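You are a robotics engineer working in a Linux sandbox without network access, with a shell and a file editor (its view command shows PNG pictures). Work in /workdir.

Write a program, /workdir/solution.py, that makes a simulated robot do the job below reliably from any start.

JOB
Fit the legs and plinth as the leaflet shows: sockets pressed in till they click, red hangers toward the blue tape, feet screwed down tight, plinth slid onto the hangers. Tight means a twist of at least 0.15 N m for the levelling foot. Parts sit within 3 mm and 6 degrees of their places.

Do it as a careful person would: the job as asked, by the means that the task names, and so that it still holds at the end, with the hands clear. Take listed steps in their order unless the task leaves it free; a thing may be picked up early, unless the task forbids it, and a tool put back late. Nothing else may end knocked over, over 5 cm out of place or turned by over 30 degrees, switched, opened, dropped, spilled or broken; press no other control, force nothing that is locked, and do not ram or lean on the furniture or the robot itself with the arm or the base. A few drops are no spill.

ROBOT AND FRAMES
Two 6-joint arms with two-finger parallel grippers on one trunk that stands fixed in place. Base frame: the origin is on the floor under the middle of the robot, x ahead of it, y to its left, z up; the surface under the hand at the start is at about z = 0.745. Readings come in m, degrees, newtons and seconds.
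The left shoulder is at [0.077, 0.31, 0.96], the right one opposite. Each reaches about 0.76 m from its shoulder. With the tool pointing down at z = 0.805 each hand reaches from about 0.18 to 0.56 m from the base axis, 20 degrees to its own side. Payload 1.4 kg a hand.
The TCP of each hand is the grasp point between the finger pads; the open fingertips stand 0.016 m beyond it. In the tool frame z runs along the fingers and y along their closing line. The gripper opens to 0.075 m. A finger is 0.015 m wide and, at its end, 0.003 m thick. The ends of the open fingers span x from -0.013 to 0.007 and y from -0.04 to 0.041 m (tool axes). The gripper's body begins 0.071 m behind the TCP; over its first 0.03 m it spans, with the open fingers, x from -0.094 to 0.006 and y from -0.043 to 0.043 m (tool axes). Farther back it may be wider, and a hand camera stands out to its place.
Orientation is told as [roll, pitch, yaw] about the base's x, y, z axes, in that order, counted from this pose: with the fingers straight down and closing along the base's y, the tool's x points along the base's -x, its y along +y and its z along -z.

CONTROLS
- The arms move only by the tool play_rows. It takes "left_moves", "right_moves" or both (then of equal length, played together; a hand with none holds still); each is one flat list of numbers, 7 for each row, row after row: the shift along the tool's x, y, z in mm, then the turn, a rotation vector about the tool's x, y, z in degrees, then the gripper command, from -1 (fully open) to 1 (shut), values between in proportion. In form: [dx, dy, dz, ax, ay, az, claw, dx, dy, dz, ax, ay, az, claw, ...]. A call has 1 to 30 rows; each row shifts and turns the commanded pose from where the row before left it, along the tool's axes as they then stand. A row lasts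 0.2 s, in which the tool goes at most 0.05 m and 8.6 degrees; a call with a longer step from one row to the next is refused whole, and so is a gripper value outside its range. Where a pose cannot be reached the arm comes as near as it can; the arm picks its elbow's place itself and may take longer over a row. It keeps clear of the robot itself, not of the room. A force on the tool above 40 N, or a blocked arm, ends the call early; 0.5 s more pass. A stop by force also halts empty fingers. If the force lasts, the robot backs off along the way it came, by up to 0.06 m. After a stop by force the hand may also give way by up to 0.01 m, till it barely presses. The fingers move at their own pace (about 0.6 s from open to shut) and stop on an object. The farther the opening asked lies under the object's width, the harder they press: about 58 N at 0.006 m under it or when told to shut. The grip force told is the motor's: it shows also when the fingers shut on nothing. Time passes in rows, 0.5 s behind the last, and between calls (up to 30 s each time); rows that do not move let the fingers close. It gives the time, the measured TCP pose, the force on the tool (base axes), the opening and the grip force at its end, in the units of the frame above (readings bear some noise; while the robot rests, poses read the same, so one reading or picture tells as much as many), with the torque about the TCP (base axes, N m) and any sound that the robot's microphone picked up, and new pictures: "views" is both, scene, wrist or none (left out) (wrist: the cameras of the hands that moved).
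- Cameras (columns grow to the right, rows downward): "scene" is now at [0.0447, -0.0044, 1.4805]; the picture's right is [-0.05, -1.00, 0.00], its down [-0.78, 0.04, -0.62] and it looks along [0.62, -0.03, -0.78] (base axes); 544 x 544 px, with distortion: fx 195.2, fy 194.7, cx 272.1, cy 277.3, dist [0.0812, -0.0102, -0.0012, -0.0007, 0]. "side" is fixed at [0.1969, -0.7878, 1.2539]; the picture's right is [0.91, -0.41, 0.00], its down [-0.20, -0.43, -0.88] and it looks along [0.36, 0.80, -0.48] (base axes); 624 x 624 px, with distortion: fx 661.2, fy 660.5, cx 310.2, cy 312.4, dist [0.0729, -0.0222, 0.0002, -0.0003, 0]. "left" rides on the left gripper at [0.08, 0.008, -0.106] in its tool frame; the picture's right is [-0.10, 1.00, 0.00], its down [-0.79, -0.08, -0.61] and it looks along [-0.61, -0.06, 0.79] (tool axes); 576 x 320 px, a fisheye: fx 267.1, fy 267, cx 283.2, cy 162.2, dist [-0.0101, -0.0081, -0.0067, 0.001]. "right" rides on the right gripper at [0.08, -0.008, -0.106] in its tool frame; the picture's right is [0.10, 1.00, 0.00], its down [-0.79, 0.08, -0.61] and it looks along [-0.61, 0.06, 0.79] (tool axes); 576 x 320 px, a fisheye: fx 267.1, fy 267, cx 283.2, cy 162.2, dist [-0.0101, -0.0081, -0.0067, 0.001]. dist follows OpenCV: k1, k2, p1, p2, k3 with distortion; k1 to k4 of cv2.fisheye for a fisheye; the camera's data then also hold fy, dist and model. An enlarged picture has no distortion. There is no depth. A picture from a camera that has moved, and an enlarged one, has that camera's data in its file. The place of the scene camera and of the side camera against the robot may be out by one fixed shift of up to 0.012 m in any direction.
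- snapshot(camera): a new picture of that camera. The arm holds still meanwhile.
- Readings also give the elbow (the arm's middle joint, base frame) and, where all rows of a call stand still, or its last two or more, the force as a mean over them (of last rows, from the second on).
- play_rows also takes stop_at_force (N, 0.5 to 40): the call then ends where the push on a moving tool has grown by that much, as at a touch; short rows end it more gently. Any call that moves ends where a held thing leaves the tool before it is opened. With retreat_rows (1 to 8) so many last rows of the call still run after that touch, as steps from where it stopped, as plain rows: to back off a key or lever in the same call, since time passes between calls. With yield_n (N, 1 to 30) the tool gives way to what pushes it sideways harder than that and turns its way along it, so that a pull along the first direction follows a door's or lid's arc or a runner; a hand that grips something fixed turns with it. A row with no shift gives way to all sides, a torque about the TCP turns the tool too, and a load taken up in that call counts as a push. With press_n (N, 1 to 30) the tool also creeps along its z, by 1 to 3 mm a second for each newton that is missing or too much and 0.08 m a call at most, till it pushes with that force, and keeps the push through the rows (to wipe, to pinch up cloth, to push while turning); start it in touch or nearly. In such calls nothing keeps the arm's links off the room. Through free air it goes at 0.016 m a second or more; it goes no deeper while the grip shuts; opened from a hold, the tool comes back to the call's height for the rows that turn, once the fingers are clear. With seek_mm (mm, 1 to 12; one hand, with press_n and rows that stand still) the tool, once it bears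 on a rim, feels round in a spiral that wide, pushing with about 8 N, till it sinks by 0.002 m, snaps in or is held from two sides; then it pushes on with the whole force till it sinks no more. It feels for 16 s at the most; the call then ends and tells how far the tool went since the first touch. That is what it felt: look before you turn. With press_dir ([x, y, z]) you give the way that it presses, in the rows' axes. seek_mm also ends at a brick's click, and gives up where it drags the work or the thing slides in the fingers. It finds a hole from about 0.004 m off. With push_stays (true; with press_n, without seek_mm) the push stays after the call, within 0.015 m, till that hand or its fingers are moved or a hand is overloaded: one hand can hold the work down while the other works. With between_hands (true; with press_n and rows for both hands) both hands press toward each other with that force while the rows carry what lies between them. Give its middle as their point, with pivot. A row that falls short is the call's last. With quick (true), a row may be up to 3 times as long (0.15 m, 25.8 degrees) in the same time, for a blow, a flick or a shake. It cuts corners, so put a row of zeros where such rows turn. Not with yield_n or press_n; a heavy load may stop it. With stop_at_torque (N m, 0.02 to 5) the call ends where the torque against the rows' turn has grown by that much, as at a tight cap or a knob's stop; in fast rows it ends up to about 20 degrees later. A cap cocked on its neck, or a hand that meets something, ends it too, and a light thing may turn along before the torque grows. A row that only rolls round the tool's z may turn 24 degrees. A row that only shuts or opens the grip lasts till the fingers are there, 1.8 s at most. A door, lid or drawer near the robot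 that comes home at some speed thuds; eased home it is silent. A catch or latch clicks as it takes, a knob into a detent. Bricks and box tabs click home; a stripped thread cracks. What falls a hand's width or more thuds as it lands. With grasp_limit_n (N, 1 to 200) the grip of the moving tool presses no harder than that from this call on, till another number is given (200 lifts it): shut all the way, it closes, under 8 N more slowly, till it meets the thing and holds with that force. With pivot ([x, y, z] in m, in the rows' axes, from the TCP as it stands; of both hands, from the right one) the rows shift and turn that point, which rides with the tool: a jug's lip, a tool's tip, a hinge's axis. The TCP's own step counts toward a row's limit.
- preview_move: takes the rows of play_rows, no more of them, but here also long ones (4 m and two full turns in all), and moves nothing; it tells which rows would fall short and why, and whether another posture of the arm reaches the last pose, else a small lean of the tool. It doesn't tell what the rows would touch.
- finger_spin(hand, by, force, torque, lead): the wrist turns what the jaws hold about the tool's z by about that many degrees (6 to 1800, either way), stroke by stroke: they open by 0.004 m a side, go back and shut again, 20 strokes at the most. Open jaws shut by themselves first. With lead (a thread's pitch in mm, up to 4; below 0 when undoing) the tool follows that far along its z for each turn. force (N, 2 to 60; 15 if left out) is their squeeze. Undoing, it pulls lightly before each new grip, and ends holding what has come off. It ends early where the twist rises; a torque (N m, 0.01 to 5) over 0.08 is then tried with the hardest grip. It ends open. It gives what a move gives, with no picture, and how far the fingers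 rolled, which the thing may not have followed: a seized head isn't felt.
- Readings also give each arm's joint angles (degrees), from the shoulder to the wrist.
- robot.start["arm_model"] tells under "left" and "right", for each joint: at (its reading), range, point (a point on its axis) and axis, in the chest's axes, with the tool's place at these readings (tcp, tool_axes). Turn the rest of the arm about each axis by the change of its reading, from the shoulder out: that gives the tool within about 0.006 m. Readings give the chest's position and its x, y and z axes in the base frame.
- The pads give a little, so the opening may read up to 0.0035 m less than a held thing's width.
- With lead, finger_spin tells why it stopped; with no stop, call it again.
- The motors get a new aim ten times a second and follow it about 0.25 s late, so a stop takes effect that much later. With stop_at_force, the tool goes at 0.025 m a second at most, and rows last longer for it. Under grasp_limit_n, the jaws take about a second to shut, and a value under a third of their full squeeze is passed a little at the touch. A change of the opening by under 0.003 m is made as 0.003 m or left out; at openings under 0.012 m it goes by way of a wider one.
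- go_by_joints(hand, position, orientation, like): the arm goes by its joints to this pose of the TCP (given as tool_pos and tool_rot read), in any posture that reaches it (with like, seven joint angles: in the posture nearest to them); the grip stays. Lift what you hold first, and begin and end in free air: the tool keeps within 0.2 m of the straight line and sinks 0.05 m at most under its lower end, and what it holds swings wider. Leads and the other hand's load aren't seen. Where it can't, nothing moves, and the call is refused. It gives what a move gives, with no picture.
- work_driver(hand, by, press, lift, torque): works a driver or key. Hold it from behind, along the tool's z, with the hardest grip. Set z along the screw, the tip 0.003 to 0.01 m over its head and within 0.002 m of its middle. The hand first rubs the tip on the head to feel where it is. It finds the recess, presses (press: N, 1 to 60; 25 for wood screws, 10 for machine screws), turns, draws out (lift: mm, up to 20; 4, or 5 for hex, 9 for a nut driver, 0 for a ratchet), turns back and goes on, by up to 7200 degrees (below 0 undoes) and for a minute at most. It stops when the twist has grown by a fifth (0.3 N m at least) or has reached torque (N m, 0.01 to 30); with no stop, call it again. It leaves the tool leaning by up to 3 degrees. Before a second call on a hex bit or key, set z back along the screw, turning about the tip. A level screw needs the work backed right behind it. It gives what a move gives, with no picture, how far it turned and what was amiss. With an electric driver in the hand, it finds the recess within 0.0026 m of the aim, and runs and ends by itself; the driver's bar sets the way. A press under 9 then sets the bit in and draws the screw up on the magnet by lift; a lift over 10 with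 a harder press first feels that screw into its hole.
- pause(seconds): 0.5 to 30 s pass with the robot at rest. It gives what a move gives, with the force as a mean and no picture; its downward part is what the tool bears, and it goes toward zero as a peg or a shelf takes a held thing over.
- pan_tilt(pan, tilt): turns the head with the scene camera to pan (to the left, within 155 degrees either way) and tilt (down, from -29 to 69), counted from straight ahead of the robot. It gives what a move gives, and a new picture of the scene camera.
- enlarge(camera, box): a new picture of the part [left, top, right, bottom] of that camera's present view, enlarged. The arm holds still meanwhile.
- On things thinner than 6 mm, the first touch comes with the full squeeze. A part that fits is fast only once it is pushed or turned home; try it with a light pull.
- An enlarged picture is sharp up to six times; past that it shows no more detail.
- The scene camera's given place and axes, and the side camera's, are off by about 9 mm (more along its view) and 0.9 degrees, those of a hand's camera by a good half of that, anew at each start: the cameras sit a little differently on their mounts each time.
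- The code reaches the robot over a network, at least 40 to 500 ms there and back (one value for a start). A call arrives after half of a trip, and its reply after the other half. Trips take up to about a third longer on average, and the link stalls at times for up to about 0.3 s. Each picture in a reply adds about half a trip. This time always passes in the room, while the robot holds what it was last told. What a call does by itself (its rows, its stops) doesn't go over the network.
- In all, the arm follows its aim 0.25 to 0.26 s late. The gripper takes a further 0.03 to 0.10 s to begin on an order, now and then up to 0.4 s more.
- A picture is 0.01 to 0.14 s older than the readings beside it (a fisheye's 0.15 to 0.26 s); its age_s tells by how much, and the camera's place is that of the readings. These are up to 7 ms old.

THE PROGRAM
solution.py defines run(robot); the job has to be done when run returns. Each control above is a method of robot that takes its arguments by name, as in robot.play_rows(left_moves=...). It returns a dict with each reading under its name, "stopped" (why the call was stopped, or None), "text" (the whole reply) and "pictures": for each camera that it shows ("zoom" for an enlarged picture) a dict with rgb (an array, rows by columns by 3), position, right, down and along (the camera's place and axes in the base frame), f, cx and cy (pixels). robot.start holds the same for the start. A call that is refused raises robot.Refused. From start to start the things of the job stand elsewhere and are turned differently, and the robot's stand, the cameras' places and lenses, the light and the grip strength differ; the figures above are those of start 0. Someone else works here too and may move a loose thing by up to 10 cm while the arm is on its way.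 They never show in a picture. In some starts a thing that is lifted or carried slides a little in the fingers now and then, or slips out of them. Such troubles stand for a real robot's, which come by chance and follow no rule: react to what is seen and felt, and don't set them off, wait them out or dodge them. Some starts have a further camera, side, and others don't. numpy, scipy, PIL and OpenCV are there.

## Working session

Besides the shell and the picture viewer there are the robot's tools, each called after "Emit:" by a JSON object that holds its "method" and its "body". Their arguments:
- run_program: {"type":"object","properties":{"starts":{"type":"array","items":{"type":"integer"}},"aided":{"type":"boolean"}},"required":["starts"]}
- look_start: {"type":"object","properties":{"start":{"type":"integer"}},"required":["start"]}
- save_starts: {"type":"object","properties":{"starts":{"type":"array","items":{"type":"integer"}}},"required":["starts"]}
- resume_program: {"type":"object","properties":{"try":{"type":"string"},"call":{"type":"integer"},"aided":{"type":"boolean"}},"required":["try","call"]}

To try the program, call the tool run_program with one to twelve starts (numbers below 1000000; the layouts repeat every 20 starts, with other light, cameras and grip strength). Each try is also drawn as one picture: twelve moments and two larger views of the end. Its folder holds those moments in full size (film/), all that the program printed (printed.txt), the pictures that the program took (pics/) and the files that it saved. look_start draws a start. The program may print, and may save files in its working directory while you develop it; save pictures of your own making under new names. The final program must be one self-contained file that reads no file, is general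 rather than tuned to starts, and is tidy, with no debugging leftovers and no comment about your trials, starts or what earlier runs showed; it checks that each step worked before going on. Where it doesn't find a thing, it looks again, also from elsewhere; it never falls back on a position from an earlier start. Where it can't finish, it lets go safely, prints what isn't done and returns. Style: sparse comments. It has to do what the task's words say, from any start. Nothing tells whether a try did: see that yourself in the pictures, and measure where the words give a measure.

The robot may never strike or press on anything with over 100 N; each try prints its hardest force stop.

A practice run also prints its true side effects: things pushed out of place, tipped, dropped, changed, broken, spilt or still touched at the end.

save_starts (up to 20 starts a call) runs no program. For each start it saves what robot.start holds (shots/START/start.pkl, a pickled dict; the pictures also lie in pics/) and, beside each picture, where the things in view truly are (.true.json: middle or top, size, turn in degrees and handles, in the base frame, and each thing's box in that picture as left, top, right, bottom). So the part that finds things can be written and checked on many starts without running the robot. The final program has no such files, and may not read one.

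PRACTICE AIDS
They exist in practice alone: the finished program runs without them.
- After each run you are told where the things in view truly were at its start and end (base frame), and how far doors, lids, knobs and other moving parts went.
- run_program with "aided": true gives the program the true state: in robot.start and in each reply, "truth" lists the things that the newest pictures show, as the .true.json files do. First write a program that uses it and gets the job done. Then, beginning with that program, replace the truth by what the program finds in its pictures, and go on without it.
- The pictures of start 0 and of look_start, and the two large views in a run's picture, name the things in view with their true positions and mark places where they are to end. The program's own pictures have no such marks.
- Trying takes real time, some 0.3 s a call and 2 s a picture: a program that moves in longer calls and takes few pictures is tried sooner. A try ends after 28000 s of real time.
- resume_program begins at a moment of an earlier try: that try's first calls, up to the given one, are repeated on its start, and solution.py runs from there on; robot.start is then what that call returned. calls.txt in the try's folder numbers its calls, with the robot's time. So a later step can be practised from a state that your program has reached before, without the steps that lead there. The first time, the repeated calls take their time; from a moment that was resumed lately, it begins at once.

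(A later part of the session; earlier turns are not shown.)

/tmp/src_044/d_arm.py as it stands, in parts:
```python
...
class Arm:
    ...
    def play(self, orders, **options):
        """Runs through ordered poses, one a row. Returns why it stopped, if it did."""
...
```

View /tmp/a.png

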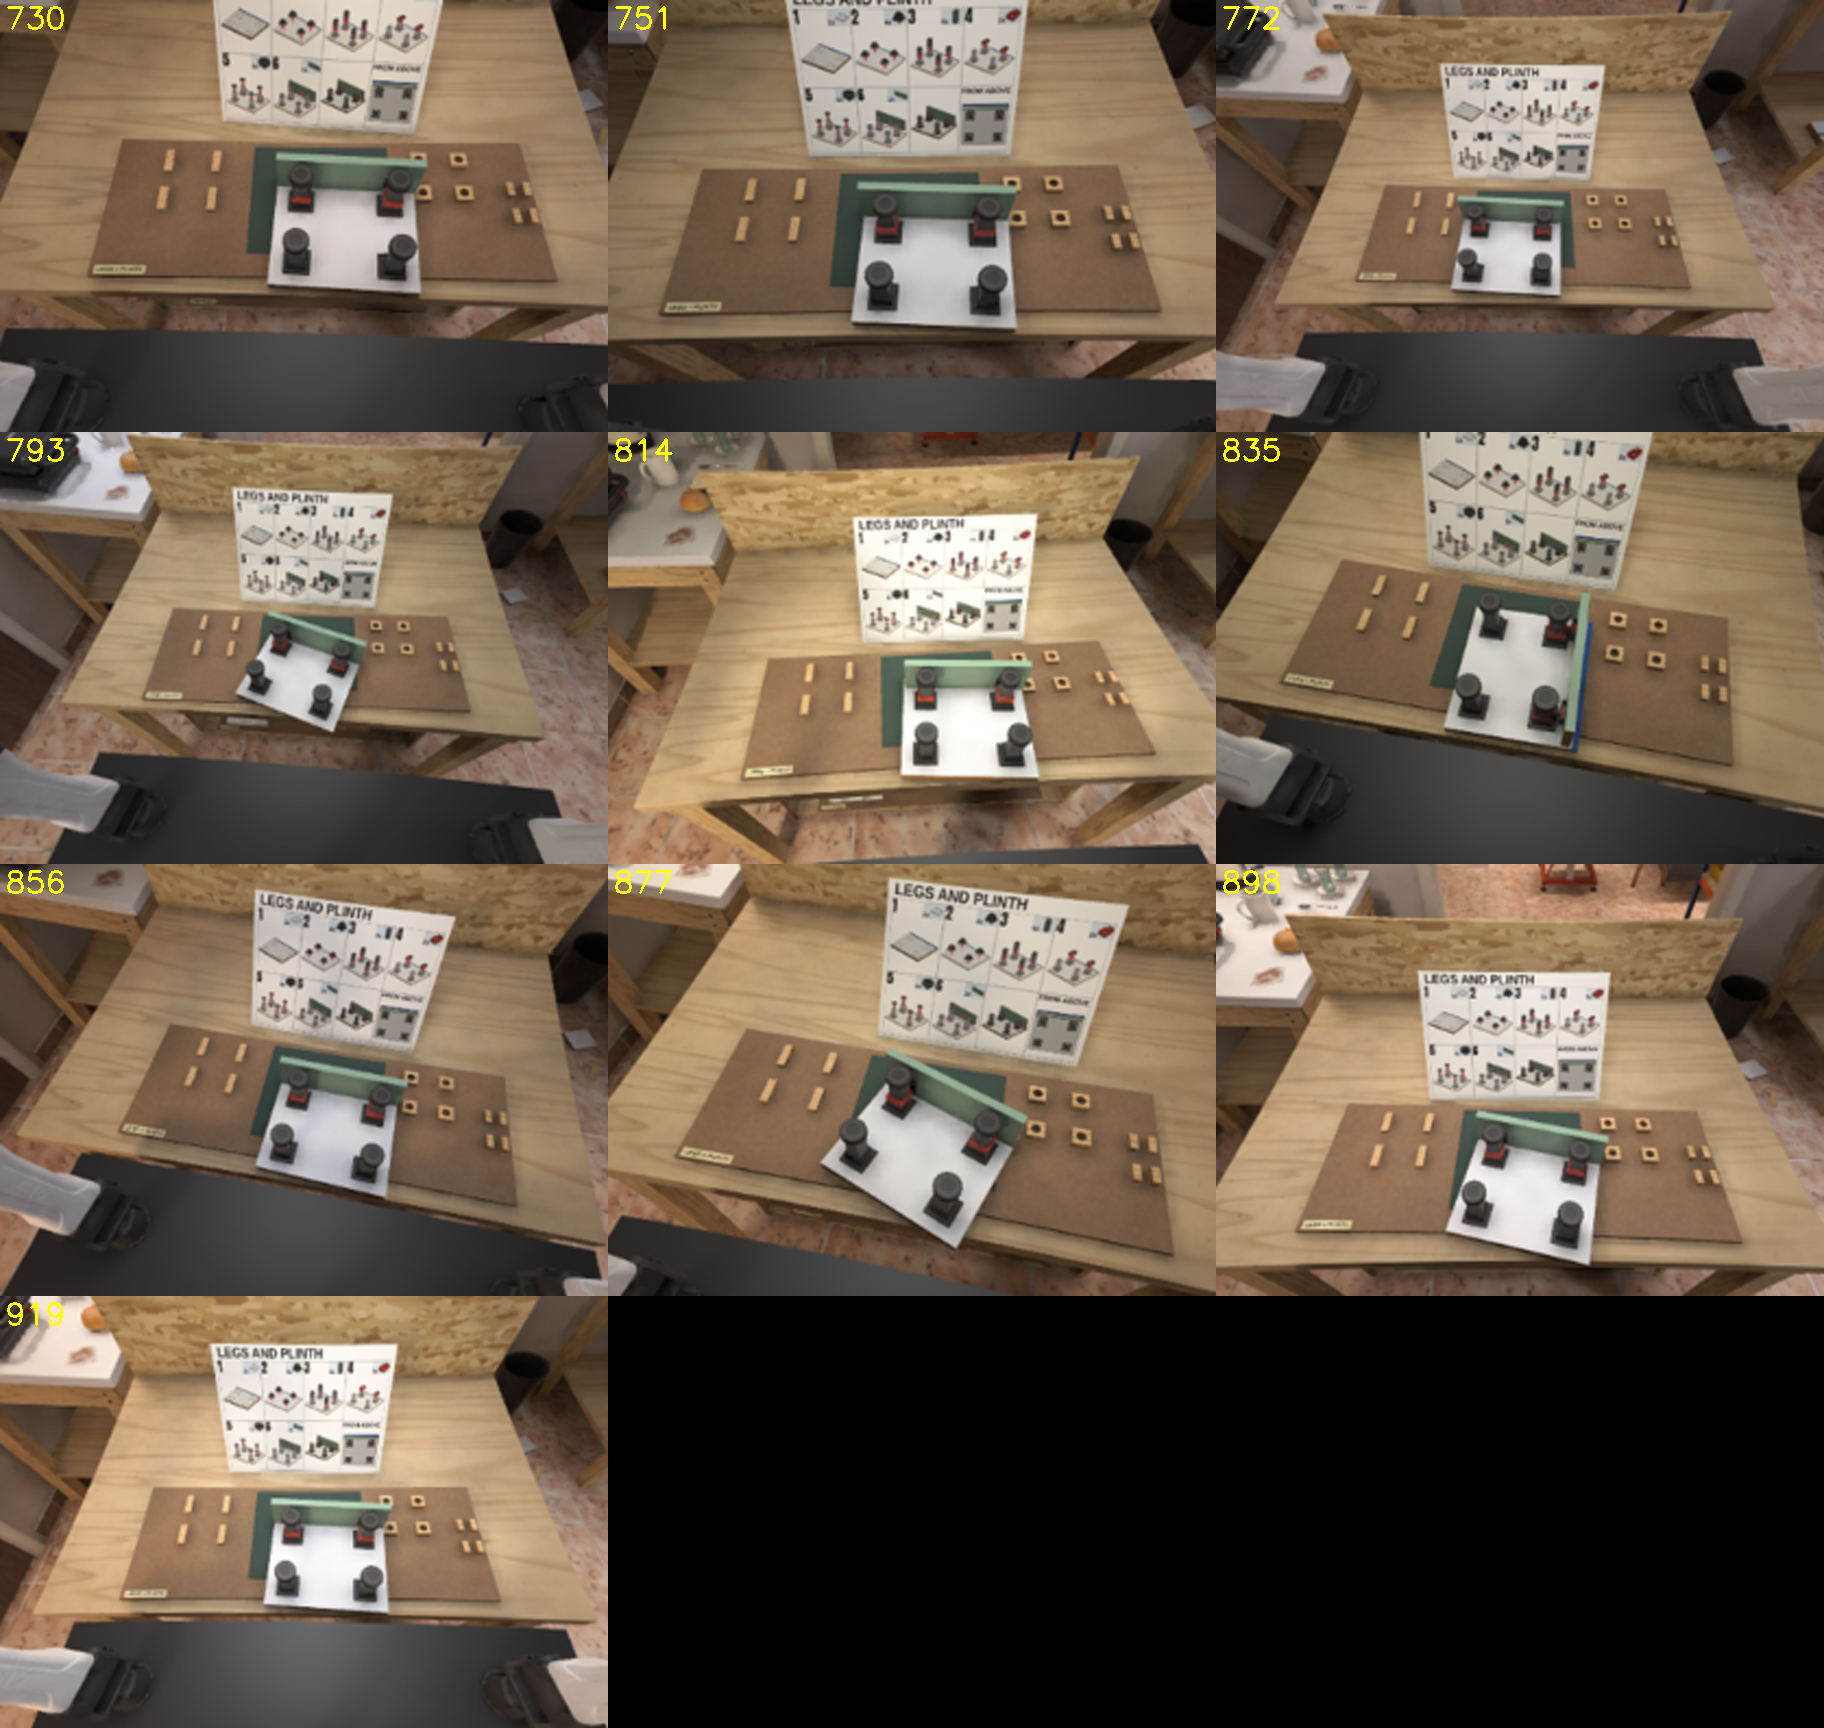

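```bash
cd /workdir
cat src/c_vision.py; sed -n 40,104p src/e_kinds.py
```

```text
# ---------------------------------------------------------------- fitting shapes to pictures

def camera_pose(pic):
    R = Rotation.from_matrix(np.c_[pic["right"], pic["down"], pic["along"]]).as_matrix()
    return pose(R, pic["position"])


def pixels(pic, C):
    """Where points given in the camera's axes lie in one of its plain, distorted pictures."""
    k = pic["dist"]
    if pic["model"] == "fisheye":
        r = np.maximum(np.hypot(C[:, 0], C[:, 1]), 1e-9)
        t = np.minimum(np.arctan2(r, C[:, 2]), 1.3)
        xy = C[:, :2] * (t * (1 + k[0] * t**2 + k[1] * t**4 + k[2] * t**6 + k[3] * t**8) / r)[:, None]
    else:
        xy = C[:, :2] / C[:, 2:]
        r2 = np.minimum((xy**2).sum(1, keepdims=True), 4)
        xy = xy * (1 + k[0] * r2 + k[1] * r2**2)
    return xy * [pic["f"], pic["fy"]] + [pic["cx"], pic["cy"]]


def sample(image, u):
    flat = u.reshape(len(u), -1, 2).astype(np.float32)
    out = cv2.remap(image, flat[..., 0], flat[..., 1], cv2.INTER_LINEAR, borderMode=cv2.BORDER_REPLICATE)
    return out.reshape(u.shape[:-1] + image.shape[2:])


class View:
    """An enlarged (pinhole) picture and its camera's pose."""

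    def __init__(self, pic, T):
        self.T, self.f, self.centre = T, pic["f"], np.array([pic["cx"], pic["cy"]])
        self.rgb = np.asarray(pic["rgb"], np.float32)
        self.tone = np.log(cv2.GaussianBlur(self.rgb, (0, 0), 0.9) + 30)
        self.limit = np.array(self.rgb.shape[1::-1]) - 1
        self.edges = {}

    def project(self, P):
        C = apply(inv(self.T), P)
        return C[..., :2] / np.maximum(C[..., 2:], 1e-3) * self.f + self.centre

    def rays(self, u):
        xy = (np.asarray(u, float) - self.centre) / self.f
        return np.concatenate([xy, np.ones_like(xy[..., :1])], -1) @ self.T[:3, :3].T

    def on_plane(self, u, z):
        d = self.rays(u)
        return self.T[:3, 3] + d * (z - self.T[2, 3]) / d[..., 2:]

    def inside(self, u, margin=3):
        return ((u > margin) & (u < self.limit - margin)).all(-1)

    def edge_maps(self, blur):
        """Edge strength from 0 to 1 in eight directions."""
        if blur not in self.edges:
            gx, gy = (cv2.Sobel(self.tone, -1, i, 1 - i, scale=0.125) for i in (1, 0))
            xx, xy, yy = (cv2.GaussianBlur((a * b).mean(2), (0, 0), 0.8) for a, b in ((gx, gx), (gx, gy), (gy, gy)))
            maps = []
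            for a in np.arange(8) * math.pi / 8:
                c, s = math.cos(2 * a), math.sin(2 * a)
                along = np.maximum((xx - yy) * c + 2 * xy * s - 0.6 * (xx + yy), 0) / 0.4
                maps.append(cv2.GaussianBlur(along / (xx + yy + 0.02**2), (0, 0), blur))
            self.edges[blur] = np.array(maps)
        return self.edges[blur]


def hidden(P, eye, solids, grow):
    """Which of the points P lie behind one of the convex solids."""
    out = np.zeros(len(P), bool)
    for planes in solids:
        start = P @ planes[:, :3].T - planes[:, 3] - grow
        rate = (eye - P) @ planes[:, :3].T
        t = -start / np.where(np.abs(rate) < 1e-12, 1e-12, rate)
        enter = np.where(rate < 0, t, 0).max(1)
        out |= np.maximum(enter, 0) < np.where(rate >= 0, t, 1).min(1)
    return out


def covered(P, camera, blockers):
    out = np.zeros(len(P), bool)
    for solids, T, grow in blockers:
        back = inv(T)
        out |= hidden(apply(back, P), apply(back, camera[:3, 3]), solids, grow)
    return out


def seen_edges(shape, T, view, blockers=()):
    """The visible edge samples: points (shape's axes), pixels and picture normals."""
    eye = apply(inv(T), view.T[:3, 3])
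    sight = unit(eye - shape.points)
    f1, f2 = (shape.n1 * sight).sum(1) > 0, (shape.n2 * sight).sum(1) > 0
    keep = np.where(shape.smooth, f1 ^ f2, f1 | f2)
    corner = (shape.n1 + shape.n2)[keep]
    out = unit(np.cross(shape.tangents[keep], sight[keep]))
    out *= np.sign((out * corner).sum(1, keepdims=True))
    out = np.where((f1 & f2)[keep, None], unit(corner), out)
    P, D = shape.points[keep] + shape.bevel[keep] * (out - corner), shape.tangents[keep]
    W = apply(T, P)
    u = view.project(W)
    keep = view.inside(u) & ~hidden(P, eye, shape.solids, -0.55 * MM) & ~covered(W, view.T, blockers)
    d = unit(view.project(apply(T, P[keep] + D[keep] * 1e-4)) - u[keep])
    return P[keep], u[keep], d[:, ::-1] * [1, -1]


def find_edges(view, u, normal, reach):
    """Offsets along the normals to the likeliest edges, and how clear these are."""
    s = np.arange(-reach - 1.5, reach + 1.6, 0.5)
    along = normal[:, None, None, ::-1] * [1, -1] * np.array([-1.5, 0, 1.5])[:, None]
    profile = sample(view.tone, u[:, None, None] + normal[:, None, None] * s[:, None, None] + along).mean(2)
    g = np.sqrt(((profile[:, 2:] - profile[:, :-2])**2).mean(2))
    low, mid, high = g[:, :-2], g[:, 1:-1], g[:, 2:]
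    s = s[2:-2]
    clear = mid**2 / (mid**2 + 0.015**2) * ((mid >= low) & (mid > high))
    best = (clear * mid**0.3 * np.exp(-(s / reach)**2)).argmax(1)
    low, mid, high, clear = (a[np.arange(len(u)), best] for a in (low, mid, high, clear))
    return s[best] + 0.25 * np.clip((high - low) / np.maximum(2 * mid - low - high, 1e-9), -1, 1), clear


def slide(shape, T, view, blockers, reach, blur=1.5):
    """Best shift of the shape across the picture within reach (pixels): score and pose."""
    P, u, normal = seen_edges(shape, T, view, blockers)
    if len(P) < 12:
        return 0.0, T
    pick = slice(None, None, max(1, len(P) // 150))
    maps, step = view.edge_maps(blur), max(1, int(blur))
    way = np.round(np.arctan2(normal[pick, 1], normal[pick, 0]) / math.pi * 8).astype(int) % 8
    s = np.arange(-int(reach / step), int(reach / step) + 1) * step
    x, y = (np.clip(np.round(u[pick, i, None] + s).astype(int), 0, view.limit[i]) for i in (0, 1))
    score = maps[way[:, None, None], y[:, :, None], x[:, None, :]].mean(0)
    score *= 1 - 0.15 * (s[:, None]**2 + s**2) / reach**2
    j, i = np.unravel_index(score.argmax(), score.shape)
    depth = apply(inv(view.T) @ T, P.mean(0))[2]
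    return float(score[j, i]), moved(T, view.T[:3, :2] @ [s[i], s[j]] * depth / view.f)


class Fit:
    """A fitted pose, the share of its visible edges that the pictures bear out, and their number."""

    def __init__(self, T, support=0.0, count=0):
        self.T, self.support, self.count = T, support, count
        self.merit = count * (support - 0.5)

    def good(self, support=0.55, count=25):
        return self.support >= support and self.count >= count


def spread(mm, degrees, frame=None, T=None):
    """Prior weights of a pose T from its scatter along and about the room's axes, or those of a frame."""
    weights = np.diag(1 / np.r_[np.broadcast_to(mm, 3) * MM, np.radians(np.broadcast_to(degrees, 3))]**2)
    if frame is None:
        return weights
    R, J = frame[:3, :3].T, np.zeros((6, 6))
    J[:3, :3] = J[3:, 3:] = R
    J[:3, 3:] = R @ np.cross(np.eye(3), frame[:3, 3] - T[:3, 3]).T
    return J.T @ weights @ J


def fit(shape, T, views, prior, blockers=(), anchor=None, reaches=(6, 4, 3, 2, 2)):
    """Draws the shape's edges onto those in the views; the prior ties it to the anchor pose."""
    anchor = T if anchor is None else anchor
    result = Fit(T)
    for reach in reaches:
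        marks = []
        for view in views:
            P, u, normal = seen_edges(shape, T, view, blockers)
            if len(P):
                gap, clear = find_edges(view, u, normal, reach)
                marks.append((view, P, u + normal * gap[:, None], normal, clear))
        if not marks:
            return Fit(T)
        for _ in range(3):
            H, b, hits = prior.copy(), prior @ offset(T, anchor), []
            for view, P, goal, normal, clear in marks:
                W = apply(T, P)
                C = apply(inv(view.T), W)
                miss = ((goal - view.project(W)) * normal).sum(1)
                g = np.c_[normal, -(normal * C[:, :2]).sum(1) / C[:, 2]] * view.f / C[:, 2:] @ view.T[:3, :3].T
                J = np.c_[g, np.cross(W - T[:3, 3], g)]
                w = clear / (1 + (miss / (0.35 * reach))**2)**2
                H += J.T @ (J * w[:, None])
                b += J.T @ (miss * w)
                hits.append(np.minimum(1, 1.5 * clear) * (np.abs(miss) < 1 + 0.25 * MM * view.f / C[:, 2]))
            T = nudged(T, np.linalg.solve(H, b))
        hits = np.concatenate(hits)
        result = Fit(T, float(hits.mean()), len(hits))
    return result


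def search(shape, guesses, views, prior, blockers=(), reach=12 * MM, keep=3):
    """The best fit from several rough poses, each of which may be off by `reach` across the picture."""
    view = views[0]
    scale = view.f / size(guesses[0][:3, 3] - view.T[:3, 3])
    blur = 1.5 if reach * scale < 40 else 3.0
    slid = sorted((slide(shape, T, view, blockers, reach * scale, blur) for T in guesses), key=lambda s: -s[0])
    fits = [fit(shape, T, views, prior, blockers, reaches=(9, 6, 4, 3, 2, 2)) for _, T in slid[:keep]]
    return max(fits, key=lambda f: f.merit)


def hunt(shape, T, view, prior, blockers=(), keep=5):
    """The best fit within the prior round T: rough poses are bred on ever finer edge maps, and the best few refined."""
    P, u, normal = seen_edges(shape, T, view, blockers)
    if len(P) < 12:
        return Fit(T)
    pick, dice = slice(None, None, 1 + len(P) // 130), np.random.default_rng(0)
    arms, u, normal = P[pick] @ T[:3, :3].T, u[pick], normal[pick]
    way = np.round(np.arctan2(normal[:, 1], normal[:, 0]) / math.pi * 8).astype(int) % 8

    def seen(X):
        return view.project(T[:3, 3] + X[:, None, :3] + arms @ Rotation.from_rotvec(X[:, 3:]).inv().as_matrix())

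    def drawn(weights, n):
        return dice.standard_normal((n, 6)) @ np.linalg.cholesky(np.linalg.inv(weights)).T

    J = ((seen(np.eye(6) * 1e-5) - u) * normal).sum(2) / 1e-5
    motion = J @ J.T / len(u)
    scatter = math.sqrt(np.trace(motion @ np.linalg.inv(prior)))
    X = drawn(prior, 2000)
    for blur in [b for b in (9.0, 5.0, 3.0, 1.5) if b < max(4, scatter / 2)]:
        for _ in range(3):
            x, y = np.moveaxis(np.clip(np.round(seen(X)), 0, view.limit).astype(int), 2, 0)
            score = view.edge_maps(blur)[way, y, x].mean(1) * (1 - 0.006 * ((X @ prior) * X).sum(1))
            ranked, best = X[np.argsort(-score)[:400]], []
            while len(ranked) and len(best) < 30:
                best.append(ranked[0])
                ranked = ranked[(((ranked - best[-1]) @ motion) * (ranked - best[-1])).sum(1) > (0.6 * blur)**2]
            best = np.array(best)
            X = np.r_[best, best[dice.integers(len(best), size=900)] + drawn(4 * prior + motion * 6 / blur**2, 900)]
    fits = [fit(shape, nudged(T, x), [view], prior, blockers, T, (4, 3, 2, 2)) for x in best[:keep]]
    return max(fits + [fit(shape, T, [view], prior, blockers)], key=lambda f: f.merit)


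def enlarged(robot, camera, lens, T, points, least):
    """An enlarged view round the given points, from a camera at pose T."""
    u = pixels(lens, apply(inv(T), points))
    limit = np.array(lens["rgb"].shape[1::-1])
    half = np.minimum(np.maximum(np.ptp(u, axis=0), least), limit) / 2
    middle = np.clip((u.min(0) + u.max(0)) / 2, half, limit - half)
    box = [int(b) for b in (*(middle - half), *(middle + half))]
    return View(robot.enlarge(camera=camera, box=box)["pictures"]["zoom"], T)


def around(points, margin):
    return (np.reshape(points, (-1, 1, 3)) + np.r_[np.eye(3), -np.eye(3)] * margin).reshape(-1, 3)
POST = Kind("post", post_shape(), [(-13, 13, -13, 13, 0, 78, 0)], 4, "grey",
            [np.eye(4), rot("y", 90), rot("y", 180)], spun(4))
HANGER = Kind("hanger", hanger_shape(), [(-17.45, 17.45, -17.45, 17.45, 0, 16, 0), (-13.8, 13.8, 17, 32.8, 0, 16, 0)], 2, "red",
              [np.eye(4), rot("y", 90), rot("x", 90), rot("x", -90)], [np.eye(4), about(rot("y", 180), (0, 0, 8))])
FOOT = Kind("foot", foot_shape(), [(-21.2, 21.2, -21.2, 21.2, 14, 28.8, 21.2), (-7.5, 7.5, -7.5, 7.5, 0, 14, 7.5)], 4, "grey",
            [np.eye(4), rot("y", 45), rot("y", 90), rot("y", 180)], spun(24))
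PLINTH = Kind("plinth", plinth_shape(),
              [(-134, 134, 0, 16, 0, 88, 0), (67, 103, -8.3, 0, 22, 50, 0), (-103, -67, -8.3, 0, 22, 50, 0)], 1, "green",
              [np.eye(4), rot("x", 90), rot("x", -90)])
PARTS = (SOCKET, POST, HANGER, FOOT, PLINTH)
BOARD = Kind("floor", board_shape(), [(-134, 134, -120, 120, -20, 0, 0)])
TRAY = Kind("tray", tray_shape(), [(*np.c_[c.min(0), c.max(0)].ravel() / MM, 0) for c in tray_shape().boxes])
LEAFLET = Kind("leaflet", leaflet_shape(), [(0, 300, -210, 210, -5, 0, 0)])
TRUNK = Kind("trunk", None,
             [(-200, 168, -600, 600, 0, 875, 0), (-6, 138, 231, 375, 0, 1020, 72), (-6, 138, -375, -231, 0, 1020, 72)])
# How high over its seat each part first touches, and where it waits while the place is looked at.
TOUCH = {SOCKET: 10 * MM, POST: 21.9 * MM, HANGER: 56.1 * MM, FOOT: 14.8 * MM, PLINTH: 19.5 * MM}
WAITING = {kind: shift(0, 14 * MM, z + 12 * MM) if kind is PLINTH else shift(z=z + 25 * MM) for kind, z in TOUCH.items()}


def nearest_alike(kind, T, like):
    """Of the poses that are all one to the part at T, that nearest to `like`."""
    if kind is FOOT:
        axis = np.cross(like[:3, 2], T[:3, 2])
        return pose(turn(unit(axis) * math.radians(angle(like[:3, 2], T[:3, 2]))) @ like[:3, :3], T[:3, 3])
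    return max(T @ kind.same, key=lambda F: np.trace(F[:3, :3] @ like[:3, :3].T))


class Thing:
    def __init__(self, kind, T):
        self.kind, self.T, self.place = kind, T, None

    @property
    def middle(self):
        return apply(self.T, self.kind.shape.middle)

    def blocker(self, grow=0.5 * MM):
        return self.kind.shape.solids, self.T, grow


class Place:
    """Where a part belongs (T) and where it has got to (at), in the floor's axes, and what it goes onto."""

    def __init__(self, kind, seat, z, base=None):
        self.kind, self.T, self.base = kind, shift(*np.r_[seat, z] * MM), base
        self.thing, self.at, self.done, self.tries = None, self.T, False, 0

    @property
    def height(self):
        return self.at[2, 3] - self.T[2, 3]

    def fill(self, thing, height):
        self.thing, self.at, thing.place = thing, raised(self.T, max(0, height)), self

    def clear(self):
        self.thing.place = None
        self.thing, self.at, self.done = None, self.T, False


def places():
    sockets = [Place(SOCKET, seat, 0) for seat in SEATS]
    posts = [Place(POST, seat, 3.9, socket) for seat, socket in zip(SEATS, sockets)]
    hangers = [Place(HANGER, seat, 25.8, post) for seat, post in zip(SEATS[:2], posts)]
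    feet = [Place(FOOT, seat, 67.1, post) for seat, post in zip(SEATS, posts)]
    return sockets + posts + hangers + feet + [Place(PLINTH, (0, 85.35), 0)]
```

```bash
cd /workdir && for d in runs/02[457]_start* runs/034_*; do n=$(grep -n "inspect plinth" $d/log.txt | tail -1 | cut -d: -f1); [ -n "$n" ] && echo "${d:5} $(head -$n $d/log.txt | grep -E ' in\? ' | tail -1 | sed 's/.*in? //') | $(head -$n $d/log.txt | grep ' slid ' | tail -1 | sed 's/.*slid //') | $(sed -n ${n}p $d/log.txt | sed 's/.*plinth //')"; done | tr -s ' ' | cut -c1-170; tail -32 runs/044_start835/calls.txt | tr '\n' ';'; ls runs/044_start835/pics | sort -n | tail -32 | tr '\n' ' '; cat runs/044_start835/pics/1142_zoom.json
```

```text
024_start201 1.55 -2.2 15.33 0.03 | [-2.94 -0.27 -2.14 -0.06 0.07 -0.12] | [-1.11 0.66 -1.32] lean 0.28 felt 0.0 False
024_start202 1.04 -1.76 11.7 -0.06 | [-2.21 0.56 -1.55 -0.17 -0.23 0.41] | [ 0.14 -0.02 -0.51] lean 0.56 felt 0.0 False
024_start204 -9.54 -2.2 11.55 0.1 | [-5.32 1.03 -2.46 0.16 -0.09 0.03] | [-0.12 -0.25 -2.03] lean 1.0 felt 0.0 False
024_start205 2.33 -2.54 13.49 -0.1 | [-1.64 0.07 -3.4 0.14 0.56 -0.27] | [-1.29 0.18 -1.89] lean 0.86 felt 0.0 False
024_start209 0.89 -1.69 8.35 0.02 | [-1.93 -0.89 -1.44 -0.07 0.23 0.01] | [-1.04 -0.02 -1.52] lean 0.2 felt 0.0 False
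024_start214 -0.68 -1.49 12.33 0.21 | [-2.23 0.83 -2.09 0.16 0.15 0.06] | [-0.86 0.06 0.37] lean 1.49 felt 0.0 False
024_start215 -1.6 -2.19 7.55 0.11 | [ 1.47 -0.55 -2.12 0.16 -0.24 0.2 ] | [-0.18 -1.12 -6.15] lean 1.12 felt 0.0 False
024_start217 -0.89 -1.88 12.45 0.63 | [-1.6 -2.89 -2.08 -0.46 -0.1 -0.39] | [ 1.11 -0.44 -2.66] lean 0.32 felt 0.0 False
024_start218 -2.84 -2.09 12.5 0.29 | [ 0.3 0. -1.11 -0.08 -0.59 0.1 ] | [-0.34 0.05 -1.59] lean 0.08 felt 0.0 False
025_start203 2.17 -1.32 11.45 -0.17 | [-3.15 -0.87 -0.36 0.11 0.33 -0.05] | [-2.27 -0.52 -3.16] lean 0.56 felt 0.0 False
025_start208 0.02 -2.94 11.8 0.06 | [-1.14 1.52 -1.82 -0.18 -0.34 -0.08] | [ 0.83 0. -1.11] lean 1.1 felt 0.0 False
025_start210 1.19 -2.52 16.76 -0.21 | [-1.2 0.19 -1.77 0.63 0.59 -0.29] | [-0.06 0.05 0.47] lean 0.53 felt 0.0 False
025_start211 -0.23 -1.75 8.98 0.08 | [-2.67 -2.59 -4.29 0.17 0.01 -0.35] | [-1.55 -0.07 -2.8 ] lean 0.19 felt 0.0 False
025_start212 3.4 -1.8 15.56 0.11 | [ 1.23 0.1 -0.46 -0.81 -0.25 0.2 ] | [ 0.59 -0.17 0.24] lean 0.23 felt 0.0 False
025_start213 3.11 -2.21 14.89 0.44 | [-2.22 -2.05 -1.37 -0.6 0.08 0.13] | [-1.27 0.31 -0.92] lean 0.25 felt 0.0 False
025_start216 -0.61 -2.15 12.26 -0.06 | [-1.51 -0.32 -1.81 -0.3 -0.01 -0.02] | [-0.97 0.08 1.96] lean 1.7 felt 0.0 False
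025_start219 0.84 -2.27 11.33 -0.19 | [-1.09 1.42 -2.79 0.54 0.04 0.18] | [-0.21 0.14 1.14] lean 0.26 felt 0.0 False
027_start304 -0.16 -2.23 9.86 0.19 | [ 2.6 0.98 -2.79 0.32 -0.97 0.04] | [ 0.29 0.94 -2.09] lean 1.34 felt 0.0 False
027_start305 -2.0 -1.55 7.21 -0.21 | [-2.42 -0.02 -2. 0.32 0.25 -0.27] | [-1.44 -0.61 -3.56] lean 1.38 felt 0.0 False
027_start306 1.22 -2.1 17.03 0.08 | [ 0.65 -0.27 -2.23 -0.07 0.07 -0.05] | [ 0.35 -0.05 0.22] lean 0.54 felt 0.0 False
027_start307 -1.28 -1.7 6.66 -0.11 | [-0.33 1.69 -2.81 -0.37 -0.04 0.08] | [-0.29 0.36 3.08] lean 0.56 felt 0.0 False
027_start309 2.5 -2.16 13.34 -0.05 | [-1.2 -1.03 -1.88 0.05 0.29 -0.04] | [ 0.72 -0.03 3.68] lean 1.94 felt 0.0 False
027_start312 -1.75 -2.3 14.96 0.03 | [-4.68 6.16 -0.99 0.06 0.16 1.55] | [-1.74 0.23 0.58] lean 1.89 felt 0.0 False
027_start314 2.03 -1.51 8.26 0.1 | [-1.3 -3.33 -1.33 -0.71 0.04 -0.28] | [-0.79 0.09 -0.62] lean 1.06 felt 0.0 False
027_start315 -0.5 -2.75 13.8 -0.23 | [ 1.34 -1.62 -3.58 -0.1 -0.86 -0.06] | [-0.63 1.6 -2.79] lean 4.42 felt 0.0 False
034_start1006 0.83 -2.27 14.37 -0.03 | [-0.54 -3.32 -1.89 -0.14 0.25 -0.11] | [-0.03 -0.07 -4.09] lean 1.11 felt 0.0 False
034_start1020 0.79 -2.43 18.25 0.16 | [-1.2 -1.17 -2.4 0.22 -0.06 0.12] | [-1.28 0.42 -1.67] lean 0.31 felt 0.0 False
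034_start1063 2.3 -1.69 8.02 0.15 | [-1.94 -2.08 -0.57 -0.23 0.54 0.2 ] | [-0.61 -0.15 -2.61] lean 2.4 felt 0.0 False
034_start1068 1.11 -2.37 8.43 -0.07 | [-0.36 1.04 -1.36 0.07 -0. 0.36] | [ 0.1 0.06 -1.51] lean 0.34 felt 0.0 False
034_start1071 2.02 -1.44 13.11 0.38 | [-3.28 -2.25 -0.87 -0.67 0.28 0.03] | [-1.63 -0.02 -0.89] lean 0.07 felt 0.0 False
034_start1079 0.33 -2.39 13.19 -0.1 | [ 0.2 2.52 -3.92 -0.08 0.07 -0.17] | [ 0.62 0.06 -0.65] lean 0.32 felt 0.0 False
034_start416 1.4 -2.02 7.42 -0.02 | [-1.82 -1.06 -1.61 -0.43 0.23 0.06] | [ 0.43 0.02 -0.49] lean 2.63 felt 0.0 False
034_start417 3.43 -2.2 18.09 0.13 | [-1.19 -1.35 -1.12 -0.08 0. 0.04] | [-0.09 0.21 1.79] lean 3.23 felt 0.0 False
034_start418 1.17 -2.09 11.62 -0.04 | [-1.71 -0.48 -1.86 0.2 0.03 -0.06] | [-0.53 0.13 2.55] lean 1.96 felt 0.0 False
1048 1776.1 s enlarge;1049 1779.1 s play_rows;1050 1780.1 s play_rows;1051 1781.0 s play_rows;1052 1781.8 s play_rows;1053 1782.0 s enlarge;1054 1782.3 s enlarge;1055 1785.2 s play_rows;1056 1786.1 s play_rows;1057 1788.8 s play_rows;1058 1794.5 s play_rows;1059 1800.3 s play_rows;1060 1806.0 s play_rows;1061 1806.1 s enlarge;1062 1806.3 s enlarge;1063 1810.8 s play_rows;1064 1811.6 s play_rows;1065 1813.1 s play_rows;1066 1814.5 s play_rows;1067 1814.7 s enlarge;1068 1814.9 s enlarge;1069 1819.9 s play_rows;1070 1822.5 s play_rows;1071 1822.7 s snapshot;1072 1822.9 s enlarge;1073 1823.2 s enlarge;1074 1823.4 s enlarge;1075 1823.6 s enlarge;1076 1823.8 s enlarge;1077 1824.0 s enlarge;1078 1824.3 s enlarge;1079 1824.5 s enlarge;1110_zoom.json 1110_zoom.png 1115_zoom.json 1115_zoom.png 1116_zoom.json 1116_zoom.png 1124_zoom.json 1124_zoom.png 1125_zoom.json 1125_zoom.png 1130_zoom.json 1130_zoom.png 1131_zoom.json 1131_zoom.png 1134_scene.json 1134_scene.png 1135_zoom.json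 1135_zoom.png 1136_zoom.json 1136_zoom.png 1137_zoom.json 1137_zoom.png 1138_zoom.json 1138_zoom.png 1139_zoom.json 1139_zoom.png 1140_zoom.json 1140_zoom.png 1141_zoom.json 1141_zoom.png 1142_zoom.json 1142_zoom.png {"position": [0.0268, 0.0134, 1.4638], "right": [0.1808, -0.9835, 0.0], "down": [-0.878, -0.1614, -0.4507], "along": [0.4432, 0.0815, -0.8927], "f": 997.4, "cx": -410.6, "cy": 79.4, "age_s": 0.086}
```

```bash
cd /workdir && cat src/f_scene.py | sed -n 1,300p
```

```text
# ---------------------------------------------------------------- what is where on the bench

BENCH = (0.14, 0.9, -0.68, 0.68)
MAT = (0.016, 0.0)
LEANING = {kind: [rot("y", tilt) for tilt in (18, 36, 56, 74, 125, 150)] for kind in PARTS}
LEANING[PLINTH] = [rot("x", tilt) for tilt in (-65, -35, 35, 65)]


def without_specks(mask, width):
    return cv2.morphologyEx(np.uint8(mask), cv2.MORPH_OPEN, np.ones((width, width)))


class Mosaic(View):
    """Views from one spot joined into one that looks straight down, 1 mm to a pixel, in the colours of `tint`."""

    def __init__(self, views, tint):
        x0, x1, y0, y1 = BENCH
        eye = views[0].T[:3, 3]
        xs, ys = np.arange(x1, x0, -MM, dtype=np.float32), np.arange(y1, y0, -MM, dtype=np.float32)
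        P = np.stack(np.broadcast_arrays(xs[:, None], ys, np.float32(TRAY_Z)), -1)
        total, glare = np.zeros(P.shape, np.float32), np.zeros(P.shape[:2], np.float32)
        weights, coarse = glare + 1e-6, P[::12, ::12].reshape(-1, 3)
        wanted = tint(coarse)
        for view in views:
            u = view.project(coarse)
            seen = sample(cv2.blur(view.rgb, (5, 5)), u[None])[0]
            shared = view.inside(u) & (np.maximum(wanted, seen).max(1) < 232)
            if shared.sum() < 10:
                continue
            gain = np.median((wanted[shared] + 5) / (seen[shared] + 5), axis=0)
            u = view.project(P)
            seen, weight = sample(view.rgb, u), np.clip(np.minimum(u, view.limit - u).min(-1) / 30, 0, 1).astype(np.float32)**2
            total += seen * gain * weight[..., None]
            glare += (seen[..., 0] > 244) * weight
            weights += weight
        pic = {"rgb": total / weights[..., None], "f": (eye[2] - TRAY_Z) / MM, "cx": (y1 - eye[1]) / MM, "cy": (x1 - eye[0]) / MM}
        super().__init__(pic, pose(np.array([[0, -1, 0], [-1, 0, 0], [0, 0, -1]]), eye))
        self.true_hue = cv2.blur(glare / weights, (3, 3)) < 0.25

    def colours(self, wood):
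        """Masks of the colours that matter, judged against pixels of wood in the same light."""
        r, g, b = np.moveaxis(np.log((cv2.GaussianBlur(self.rgb, (0, 0), 1.0) + 8) / (np.median(wood, axis=0) + 8)), 2, 0)
        cool = b - 0.7 * g - 0.3 * r
        green = (g - r > 0.21 + 0.55 * np.maximum(0, b - g)) & (cool > -0.05) & self.true_hue
        red, blue = (r - g > 0.25) & (r + b - 2 * g > 0.15), cool > 0.62
        plain = ~(green | red | blue)
        grey = without_specks(plain & (cool > np.interp(g, (-1.2, -0.7), (0, 0.1))) & (g < 0.4) & self.true_hue, 2)
        brass = (cv2.morphologyEx(grey, cv2.MORPH_CLOSE, np.ones((15, 15))) > 0) & (cool < -0.08) & plain
        return {"white": plain & (cool > 0.19) & (g > 0.3), "grey": (grey > 0) | brass, "red": red, "green": green, "blue": blue}


def silhouette(shape, T, view):
    """The rows and columns of the pixels that a shape covers."""
    outlines = [np.round(view.project(apply(T, corners))).astype(np.int32) for corners in shape.boxes]
    low, high = (np.clip(bound(np.concatenate(outlines), 0), -100, view.limit + 100) for bound in (np.min, np.max))
    patch = np.zeros((high - low + 1)[::-1], np.uint8)
    for o in outlines:
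        cv2.fillConvexPoly(patch, cv2.convexHull(o - low), 1)
    rows, columns = np.nonzero(patch)
    return np.clip(rows + low[1], 0, view.limit[1]), np.clip(columns + low[0], 0, view.limit[0])


def blobs(mask, least):
    """The pixels (column, row) of each connected patch, the largest first."""
    _, labels, stats, _ = cv2.connectedComponentsWithStats(mask.astype(np.uint8))
    order = [i for i in np.argsort(-stats[:, cv2.CC_STAT_AREA]) if i and stats[i, cv2.CC_STAT_AREA] >= least]
    return [np.argwhere(labels == i)[:, ::-1] for i in order[:6]]


def heading(P):
    x, y = np.linalg.svd(P[:, :2] - P[:, :2].mean(0), full_matrices=False)[2][0]
    return math.degrees(math.atan2(y, x))


def tilts(kind, T, degrees=14):
    c = apply(T, kind.shape.middle) / MM
    return [about(rot(axis, side * degrees), c) @ T for axis in "xy" for side in (1, -1)]


def deeper(guesses, view, step, steps=(0, -1, 1)):
    """Each guess also nearer to the camera and farther from it."""
    return [moved(T, unit(T[:3, 3] - view.T[:3, 3]) * step * i) for T in guesses for i in steps]


def right_way_round(kind, T, view, blockers):
    """Tells a post's brass end from its plain one, and the plinth's clip side from its front, by colour."""
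    def tint(F, points, way):
        P = apply(F, np.array(points) * MM)
        P = P[view.inside(view.project(P)) & ~covered(P, view.T, blockers)]
        if len(P) > 5 and unit(view.T[:3, 3] - P.mean(0)) @ F[:3, :3] @ way > 0.2:
            return sample(view.rgb, view.project(P)[None])[0].T + 8
        return None

    if kind not in (POST, PLINTH):
        return T
    other = T @ (about(rot("y", 180), (0, 0, 39)) if kind is POST else about(rot("z", 180), (0, 8, 0)))
    votes = 0
    for F, vote in ((T, 1), (other, -1)):
        if kind is POST:
            ring, body = tint(F, np.c_[circle(9.4, n=16), np.full(16, 78)], UP), view.rgb[silhouette(kind.shape, F, view)].T + 8
            if ring is not None:
                votes += vote if np.percentile(ring[1] / ring[2], 60) > 1.2 * np.percentile(body[1] / body[2], 35) else -vote
        else:
            clips, face = (tint(F, list(itertools.product(xs, [y], range(27, 48, 4))), [0, -1, 0])
                           for xs, y in (((-99, -95, -75, -71, 71, 75, 95, 99), -8.3), ((-50, -40, 40, 50), 0)))
            if clips is not None and face is not None:
                votes += vote if np.percentile(clips[1] / clips[0], 40) < np.median(face[1] / face[0]) - 0.07 else -vote
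    return other if votes < 0 else T


def on_clips(thing):
    return thing.kind is PLINTH and thing.T[2, 1] > 0.85


def off_axis(kind, T, seat, view):
    """How far a part is from its seat. Its distance from the camera is uncertain, so it is slid toward the seat's axis."""
    middle = apply(T, kind.shape.middle)
    ray, miss = unit(middle - view.T[:3, 3]), middle - apply(seat, kind.shape.middle)
    return miss - ray * np.clip(ray[:2] @ miss[:2] / (ray[:2] @ ray[:2] + 0.03), -5 * MM, 5 * MM)


class Scene:
    def __init__(self, robot):
        self.robot, self.places, self.lengthwise = robot, places(), np.zeros(3)
        self.forget()

    def forget(self):
        self.fix, self.loose = np.eye(4), []
        self.board = self.tray = self.leaflet = self.view = self.masks = None

    @property
    def fitted(self):
        return [place.thing for place in self.places if place.thing]

    @property
    def things(self):
        return self.loose + self.fitted + [t for t in (self.board, self.tray, self.leaflet) if t]

    def move_board(self, T):
        self.board.T = moved(level(T), UP * (BOARD_Z - T[2, 3]))
        for thing in self.fitted:
            thing.T = self.board.T @ thing.place.at

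    def assembly(self, without=None):
        """The floor with all that is fitted to it, as one shape."""
        whole = Shape(0)
        whole.add(BOARD.shape, np.eye(4))
        for thing in self.fitted:
            if thing is not without:
                whole.add(thing.kind.shape, thing.place.at)
        return whole.done()

    def ground(self, P):
        z = np.full(len(P), TABLE_Z)
        for thing, middle, half, top in ((self.tray, 0, (0.151, 0.416), TRAY_Z), (self.tray, MAT, (0.13, 0.144), TRAY_Z + 2 * MM),
                                         (self.board, 0, (0.129, 0.115), BOARD_Z)):
            if thing:
                z[(np.abs(apply(inv(thing.T), P)[:, :2] - middle) < half).all(1)] = top
        return z

    def grounded(self, shape, T, way=-UP):
        """T moved along `way` till the shape touches what lies under it."""
        for _ in range(2):
            P = apply(T, shape.corners)
            T = moved(T, way * (P[:, 2] - self.ground(P)).min() / -way[2])
        return T

    def settled(self, kind, T, within=9):
        """T turned into the nearest way of lying at rest, if that is within so many degrees."""
        ups = np.array([(rest @ same)[2, :3] for rest in kind.rests for same in kind.same]) @ T[:3, :3].T
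        up = ups[ups[:, 2].argmax()]
        if angle(up, UP) > within:
            return T
        upright = pose(turn(unit(np.cross(up, UP)) * math.radians(angle(up, UP))))
        return self.grounded(kind.shape, about(upright, apply(T, kind.shape.middle) / MM) @ T)

    def overview(self):
        plain = self.robot.snapshot(camera="scene")["pictures"]["scene"]
        area = BENCH if self.tray is None else (self.tray.T[0, 3] - 0.24, min(BENCH[1], self.tray.T[0, 3] + 0.33),
                                                self.tray.T[1, 3] - 0.6, self.tray.T[1, 3] + 0.6)
        u = pixels(plain, apply(inv(camera_pose(plain)), list(itertools.product(area[:2], area[2:], (TABLE_Z, 0.84)))))
        low, span, side = u.min(0), np.ptp(u, axis=0), 0.56 * plain["f"]
        counts = np.ceil(span / (0.92 * side)).astype(int)
        tiles, limit = [], np.array(plain["rgb"].shape[1::-1])
        for index in np.ndindex(*counts):
            middle = np.clip(low + span * (np.array(index) + 0.5) / counts, side / 2, limit - side / 2)
            box = [int(b) for b in (*(middle - side / 2), *(middle + side / 2))]
            tiles.append(self.robot.enlarge(camera="scene", box=box)["pictures"]["zoom"])
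        return Mosaic([View(tile, camera_pose(tile)) for tile in tiles],
                      lambda P: sample(np.float32(plain["rgb"]), pixels(plain, apply(inv(camera_pose(plain)), P))[None])[0])

    def survey(self):
        """Finds everything anew. The arms have to be out of the way."""
        self.lengthwise = next((thing.T[:3, 0] for thing in self.things if thing.kind is PLINTH), self.lengthwise)
        self.view = view = self.overview()
        given, view.T = view.T, self.fix @ view.T
        tape = view.colours(view.rgb[view.rgb.max(2) > 0][::50])["blue"]
        self.find_board(view, tape)
        if self.tray is None:
            self.find_tray(view)
            self.fix = view.T @ inv(given)
            self.find_board(view, tape)
        self.masks = view.colours(self.tray_pixels())
        if self.leaflet is None:
            self.find_leaflet(view, self.masks["white"])
        self.check_places(view)
        before, self.loose = self.loose, []
        self.find_parts(view, self.searched(view), before)

    def find_more(self, close, hand, reach):
        """Adds the missing parts that show in a view from a hand."""
        def plain(P):
            near = np.linalg.norm(P - close.T[:3, 3], axis=1) < reach
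            near[near] = ~covered(P[near], close.T, [(*hand[:2], 5 * MM)])
            return near

        view = Mosaic([close], lambda P: np.where(plain(P)[:, None], sample(self.view.rgb, self.view.project(P)[None])[0], np.nan))
        free = self.searched(view)
        free[free] = plain(view.on_plane(np.argwhere(free)[:, ::-1], TRAY_Z))
        self.masks = view.colours(self.tray_pixels())
        self.find_parts(view, free, (), [hand], 0.72)

    def tray_pixels(self):
        """Pixels of the overview that show the bare tray. They are told from what stands on it by their warmth."""
        x, y = np.mgrid[-0.14:0.14:0.005, -0.4:0.4:0.005].reshape(2, -1)
        rgb = sample(self.view.rgb, self.view.project(apply(self.tray.T, np.c_[x, y, 0 * x]))[None])[0]
        warmth = (rgb[:, 0] + 8) / (rgb[:, 2] + 8)
        return rgb[np.abs(warmth / np.percentile(warmth, 70) - 1) < 0.08]

    def find_board(self, view, blue):
        guesses = [self.board.T] if self.board else []
        for tape in blobs(blue, 700)[:2]:
            P = view.on_plane(tape, BOARD_Z)
            guesses += [pose(rot("z", heading(P) + back), P.mean(0)) @ shift(y=-0.1146) for back in (0, 180)]
        found = Fit(None)
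        if guesses:
            guesses = deeper(guesses, view, 12 * MM, range(-1, 2) if self.tray else range(-8, 9))
            found = search(self.assembly(), guesses, [view], spread([20, 20, 8], [0.3, 0.3, 3]), (), 0.02, 6)
        if not found.good(0.55):
            raise Trouble("the floor is not to be seen")
        self.board = self.board or Thing(BOARD, found.T)
        ray = view.T[:3, 3] - found.T[:3, 3]
        self.move_board(moved(found.T, ray * (BOARD_Z - found.T[2, 3]) / ray[2]))
        self.board_fit = found

    def find_tray(self, view):
        """The tray is large and level, so it also shows how the scene camera truly stands."""
        view.T = raised(view.T, BOARD_Z - self.board_fit.T[2, 3])
        guesses = [pose(rot("z", yaw), [*self.board.T[:2, 3], TRAY_Z]) for yaw in np.arange(-8, 8.1, 0.8)]
        blockers = [self.board.blocker(8 * MM)]
        found = search(TRAY.shape, guesses, [view], spread(20, 1.5), blockers, 0.13, 5)
        found = fit(TRAY.shape, found.T, [view], spread(20, 1.5), blockers)
        if not found.good(0.4):
            raise Trouble("the tray is not to be seen")
        self.tray = Thing(TRAY, pose(level(found.T), [*found.T[:2, 3], TRAY_Z]))
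        view.T = self.tray.T @ inv(found.T) @ view.T
        self.tray_fit = found  #DBG

    def find_leaflet(self, view, white):
        white[silhouette(BOARD.shape, self.board.T, view)] = False
        sheet = np.zeros(white.shape, np.uint8)
        for blob in blobs(without_specks(white, 4), 1500):
            x, y, _ = apply(inv(self.tray.T), view.on_plane(blob.mean(0), TRAY_Z))
            if x > 0.16 and abs(y) < 0.32:
                sheet[blob[:, 1], blob[:, 0]] = 1
        cv2.fillConvexPoly(sheet, cv2.convexHull(np.argwhere(sheet)[:, ::-1].astype(np.int32).reshape(-1, 1, 2)), 1)
        pic = {"rgb": np.repeat(sheet[..., None] * 200, 3, 2), "f": view.f, "cx": view.centre[0], "cy": view.centre[1]}
        P = view.on_plane(np.argwhere(sheet)[::20, ::-1], TABLE_Z)
        low = P[P[:, 0] < P[:, 0].min() + 0.09]
        guesses = [pose(rot("z", yaw) @ rot("y", -60), [P[:, 0].min() + 0.01, (low[:, 1].min() + low[:, 1].max()) / 2, TABLE_Z])
                   for yaw in range(-12, 13)]
        outline, prior = [View(pic, view.T)], spread([20, 20, 0.5], [0.1, 0.3, 3])
        found = search(LEAFLET.shape, guesses, outline, prior, (), 0.04, 6)
        found = fit(LEAFLET.shape, found.T, outline, prior, reaches=(24, 16, 12, 8, 4, 3))
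        self.leaflet = Thing(LEAFLET, found.T)
        self.leaflet_fit = found  #DBG

    def check_places(self, view):
        """Gives up the places whose parts have gone from them, and takes on parts that have been left at theirs."""
        for place in reversed(self.places):
            if place.thing and not any(other.thing and other.base is place for other in self.places):
                blockers = [thing.blocker() for thing in self.fitted if thing is not place.thing]
                found = search(place.kind.shape, [place.thing.T], [view], spread(3, 2), blockers, 5 * MM)
                log("  still", place.kind.name, found.support, found.count)  #DBG
                if found.count > 40 and found.support < 0.45:
                    place.clear()
        for place in self.places:
            if place.tries and not place.thing and (place.base is None or place.base.thing):
                kind, seat = place.kind, self.board.T @ place.T
                guesses = [raised(seat, z) for z in np.linspace(0, TOUCH[kind], 12)]
                found = search(kind.shape, guesses, [view], spread(1.5, 2), [thing.blocker() for thing in self.fitted], 2 * MM)
                miss = off_axis(kind, found.T, seat, view)
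                colour = self.masks[kind.colour][silhouette(kind.shape, found.T, view)].mean()
                log("  left?", kind.name, found.support, found.count, miss / MM, colour)  #DBG
                if found.good(0.72, 40) and size(miss[:2]) < 3 * MM and miss[2] < TOUCH[kind] - 1 * MM and colour > 0.4:
                    place.fill(Thing(kind, found.T), miss[2])
        self.move_board(self.board.T)
```

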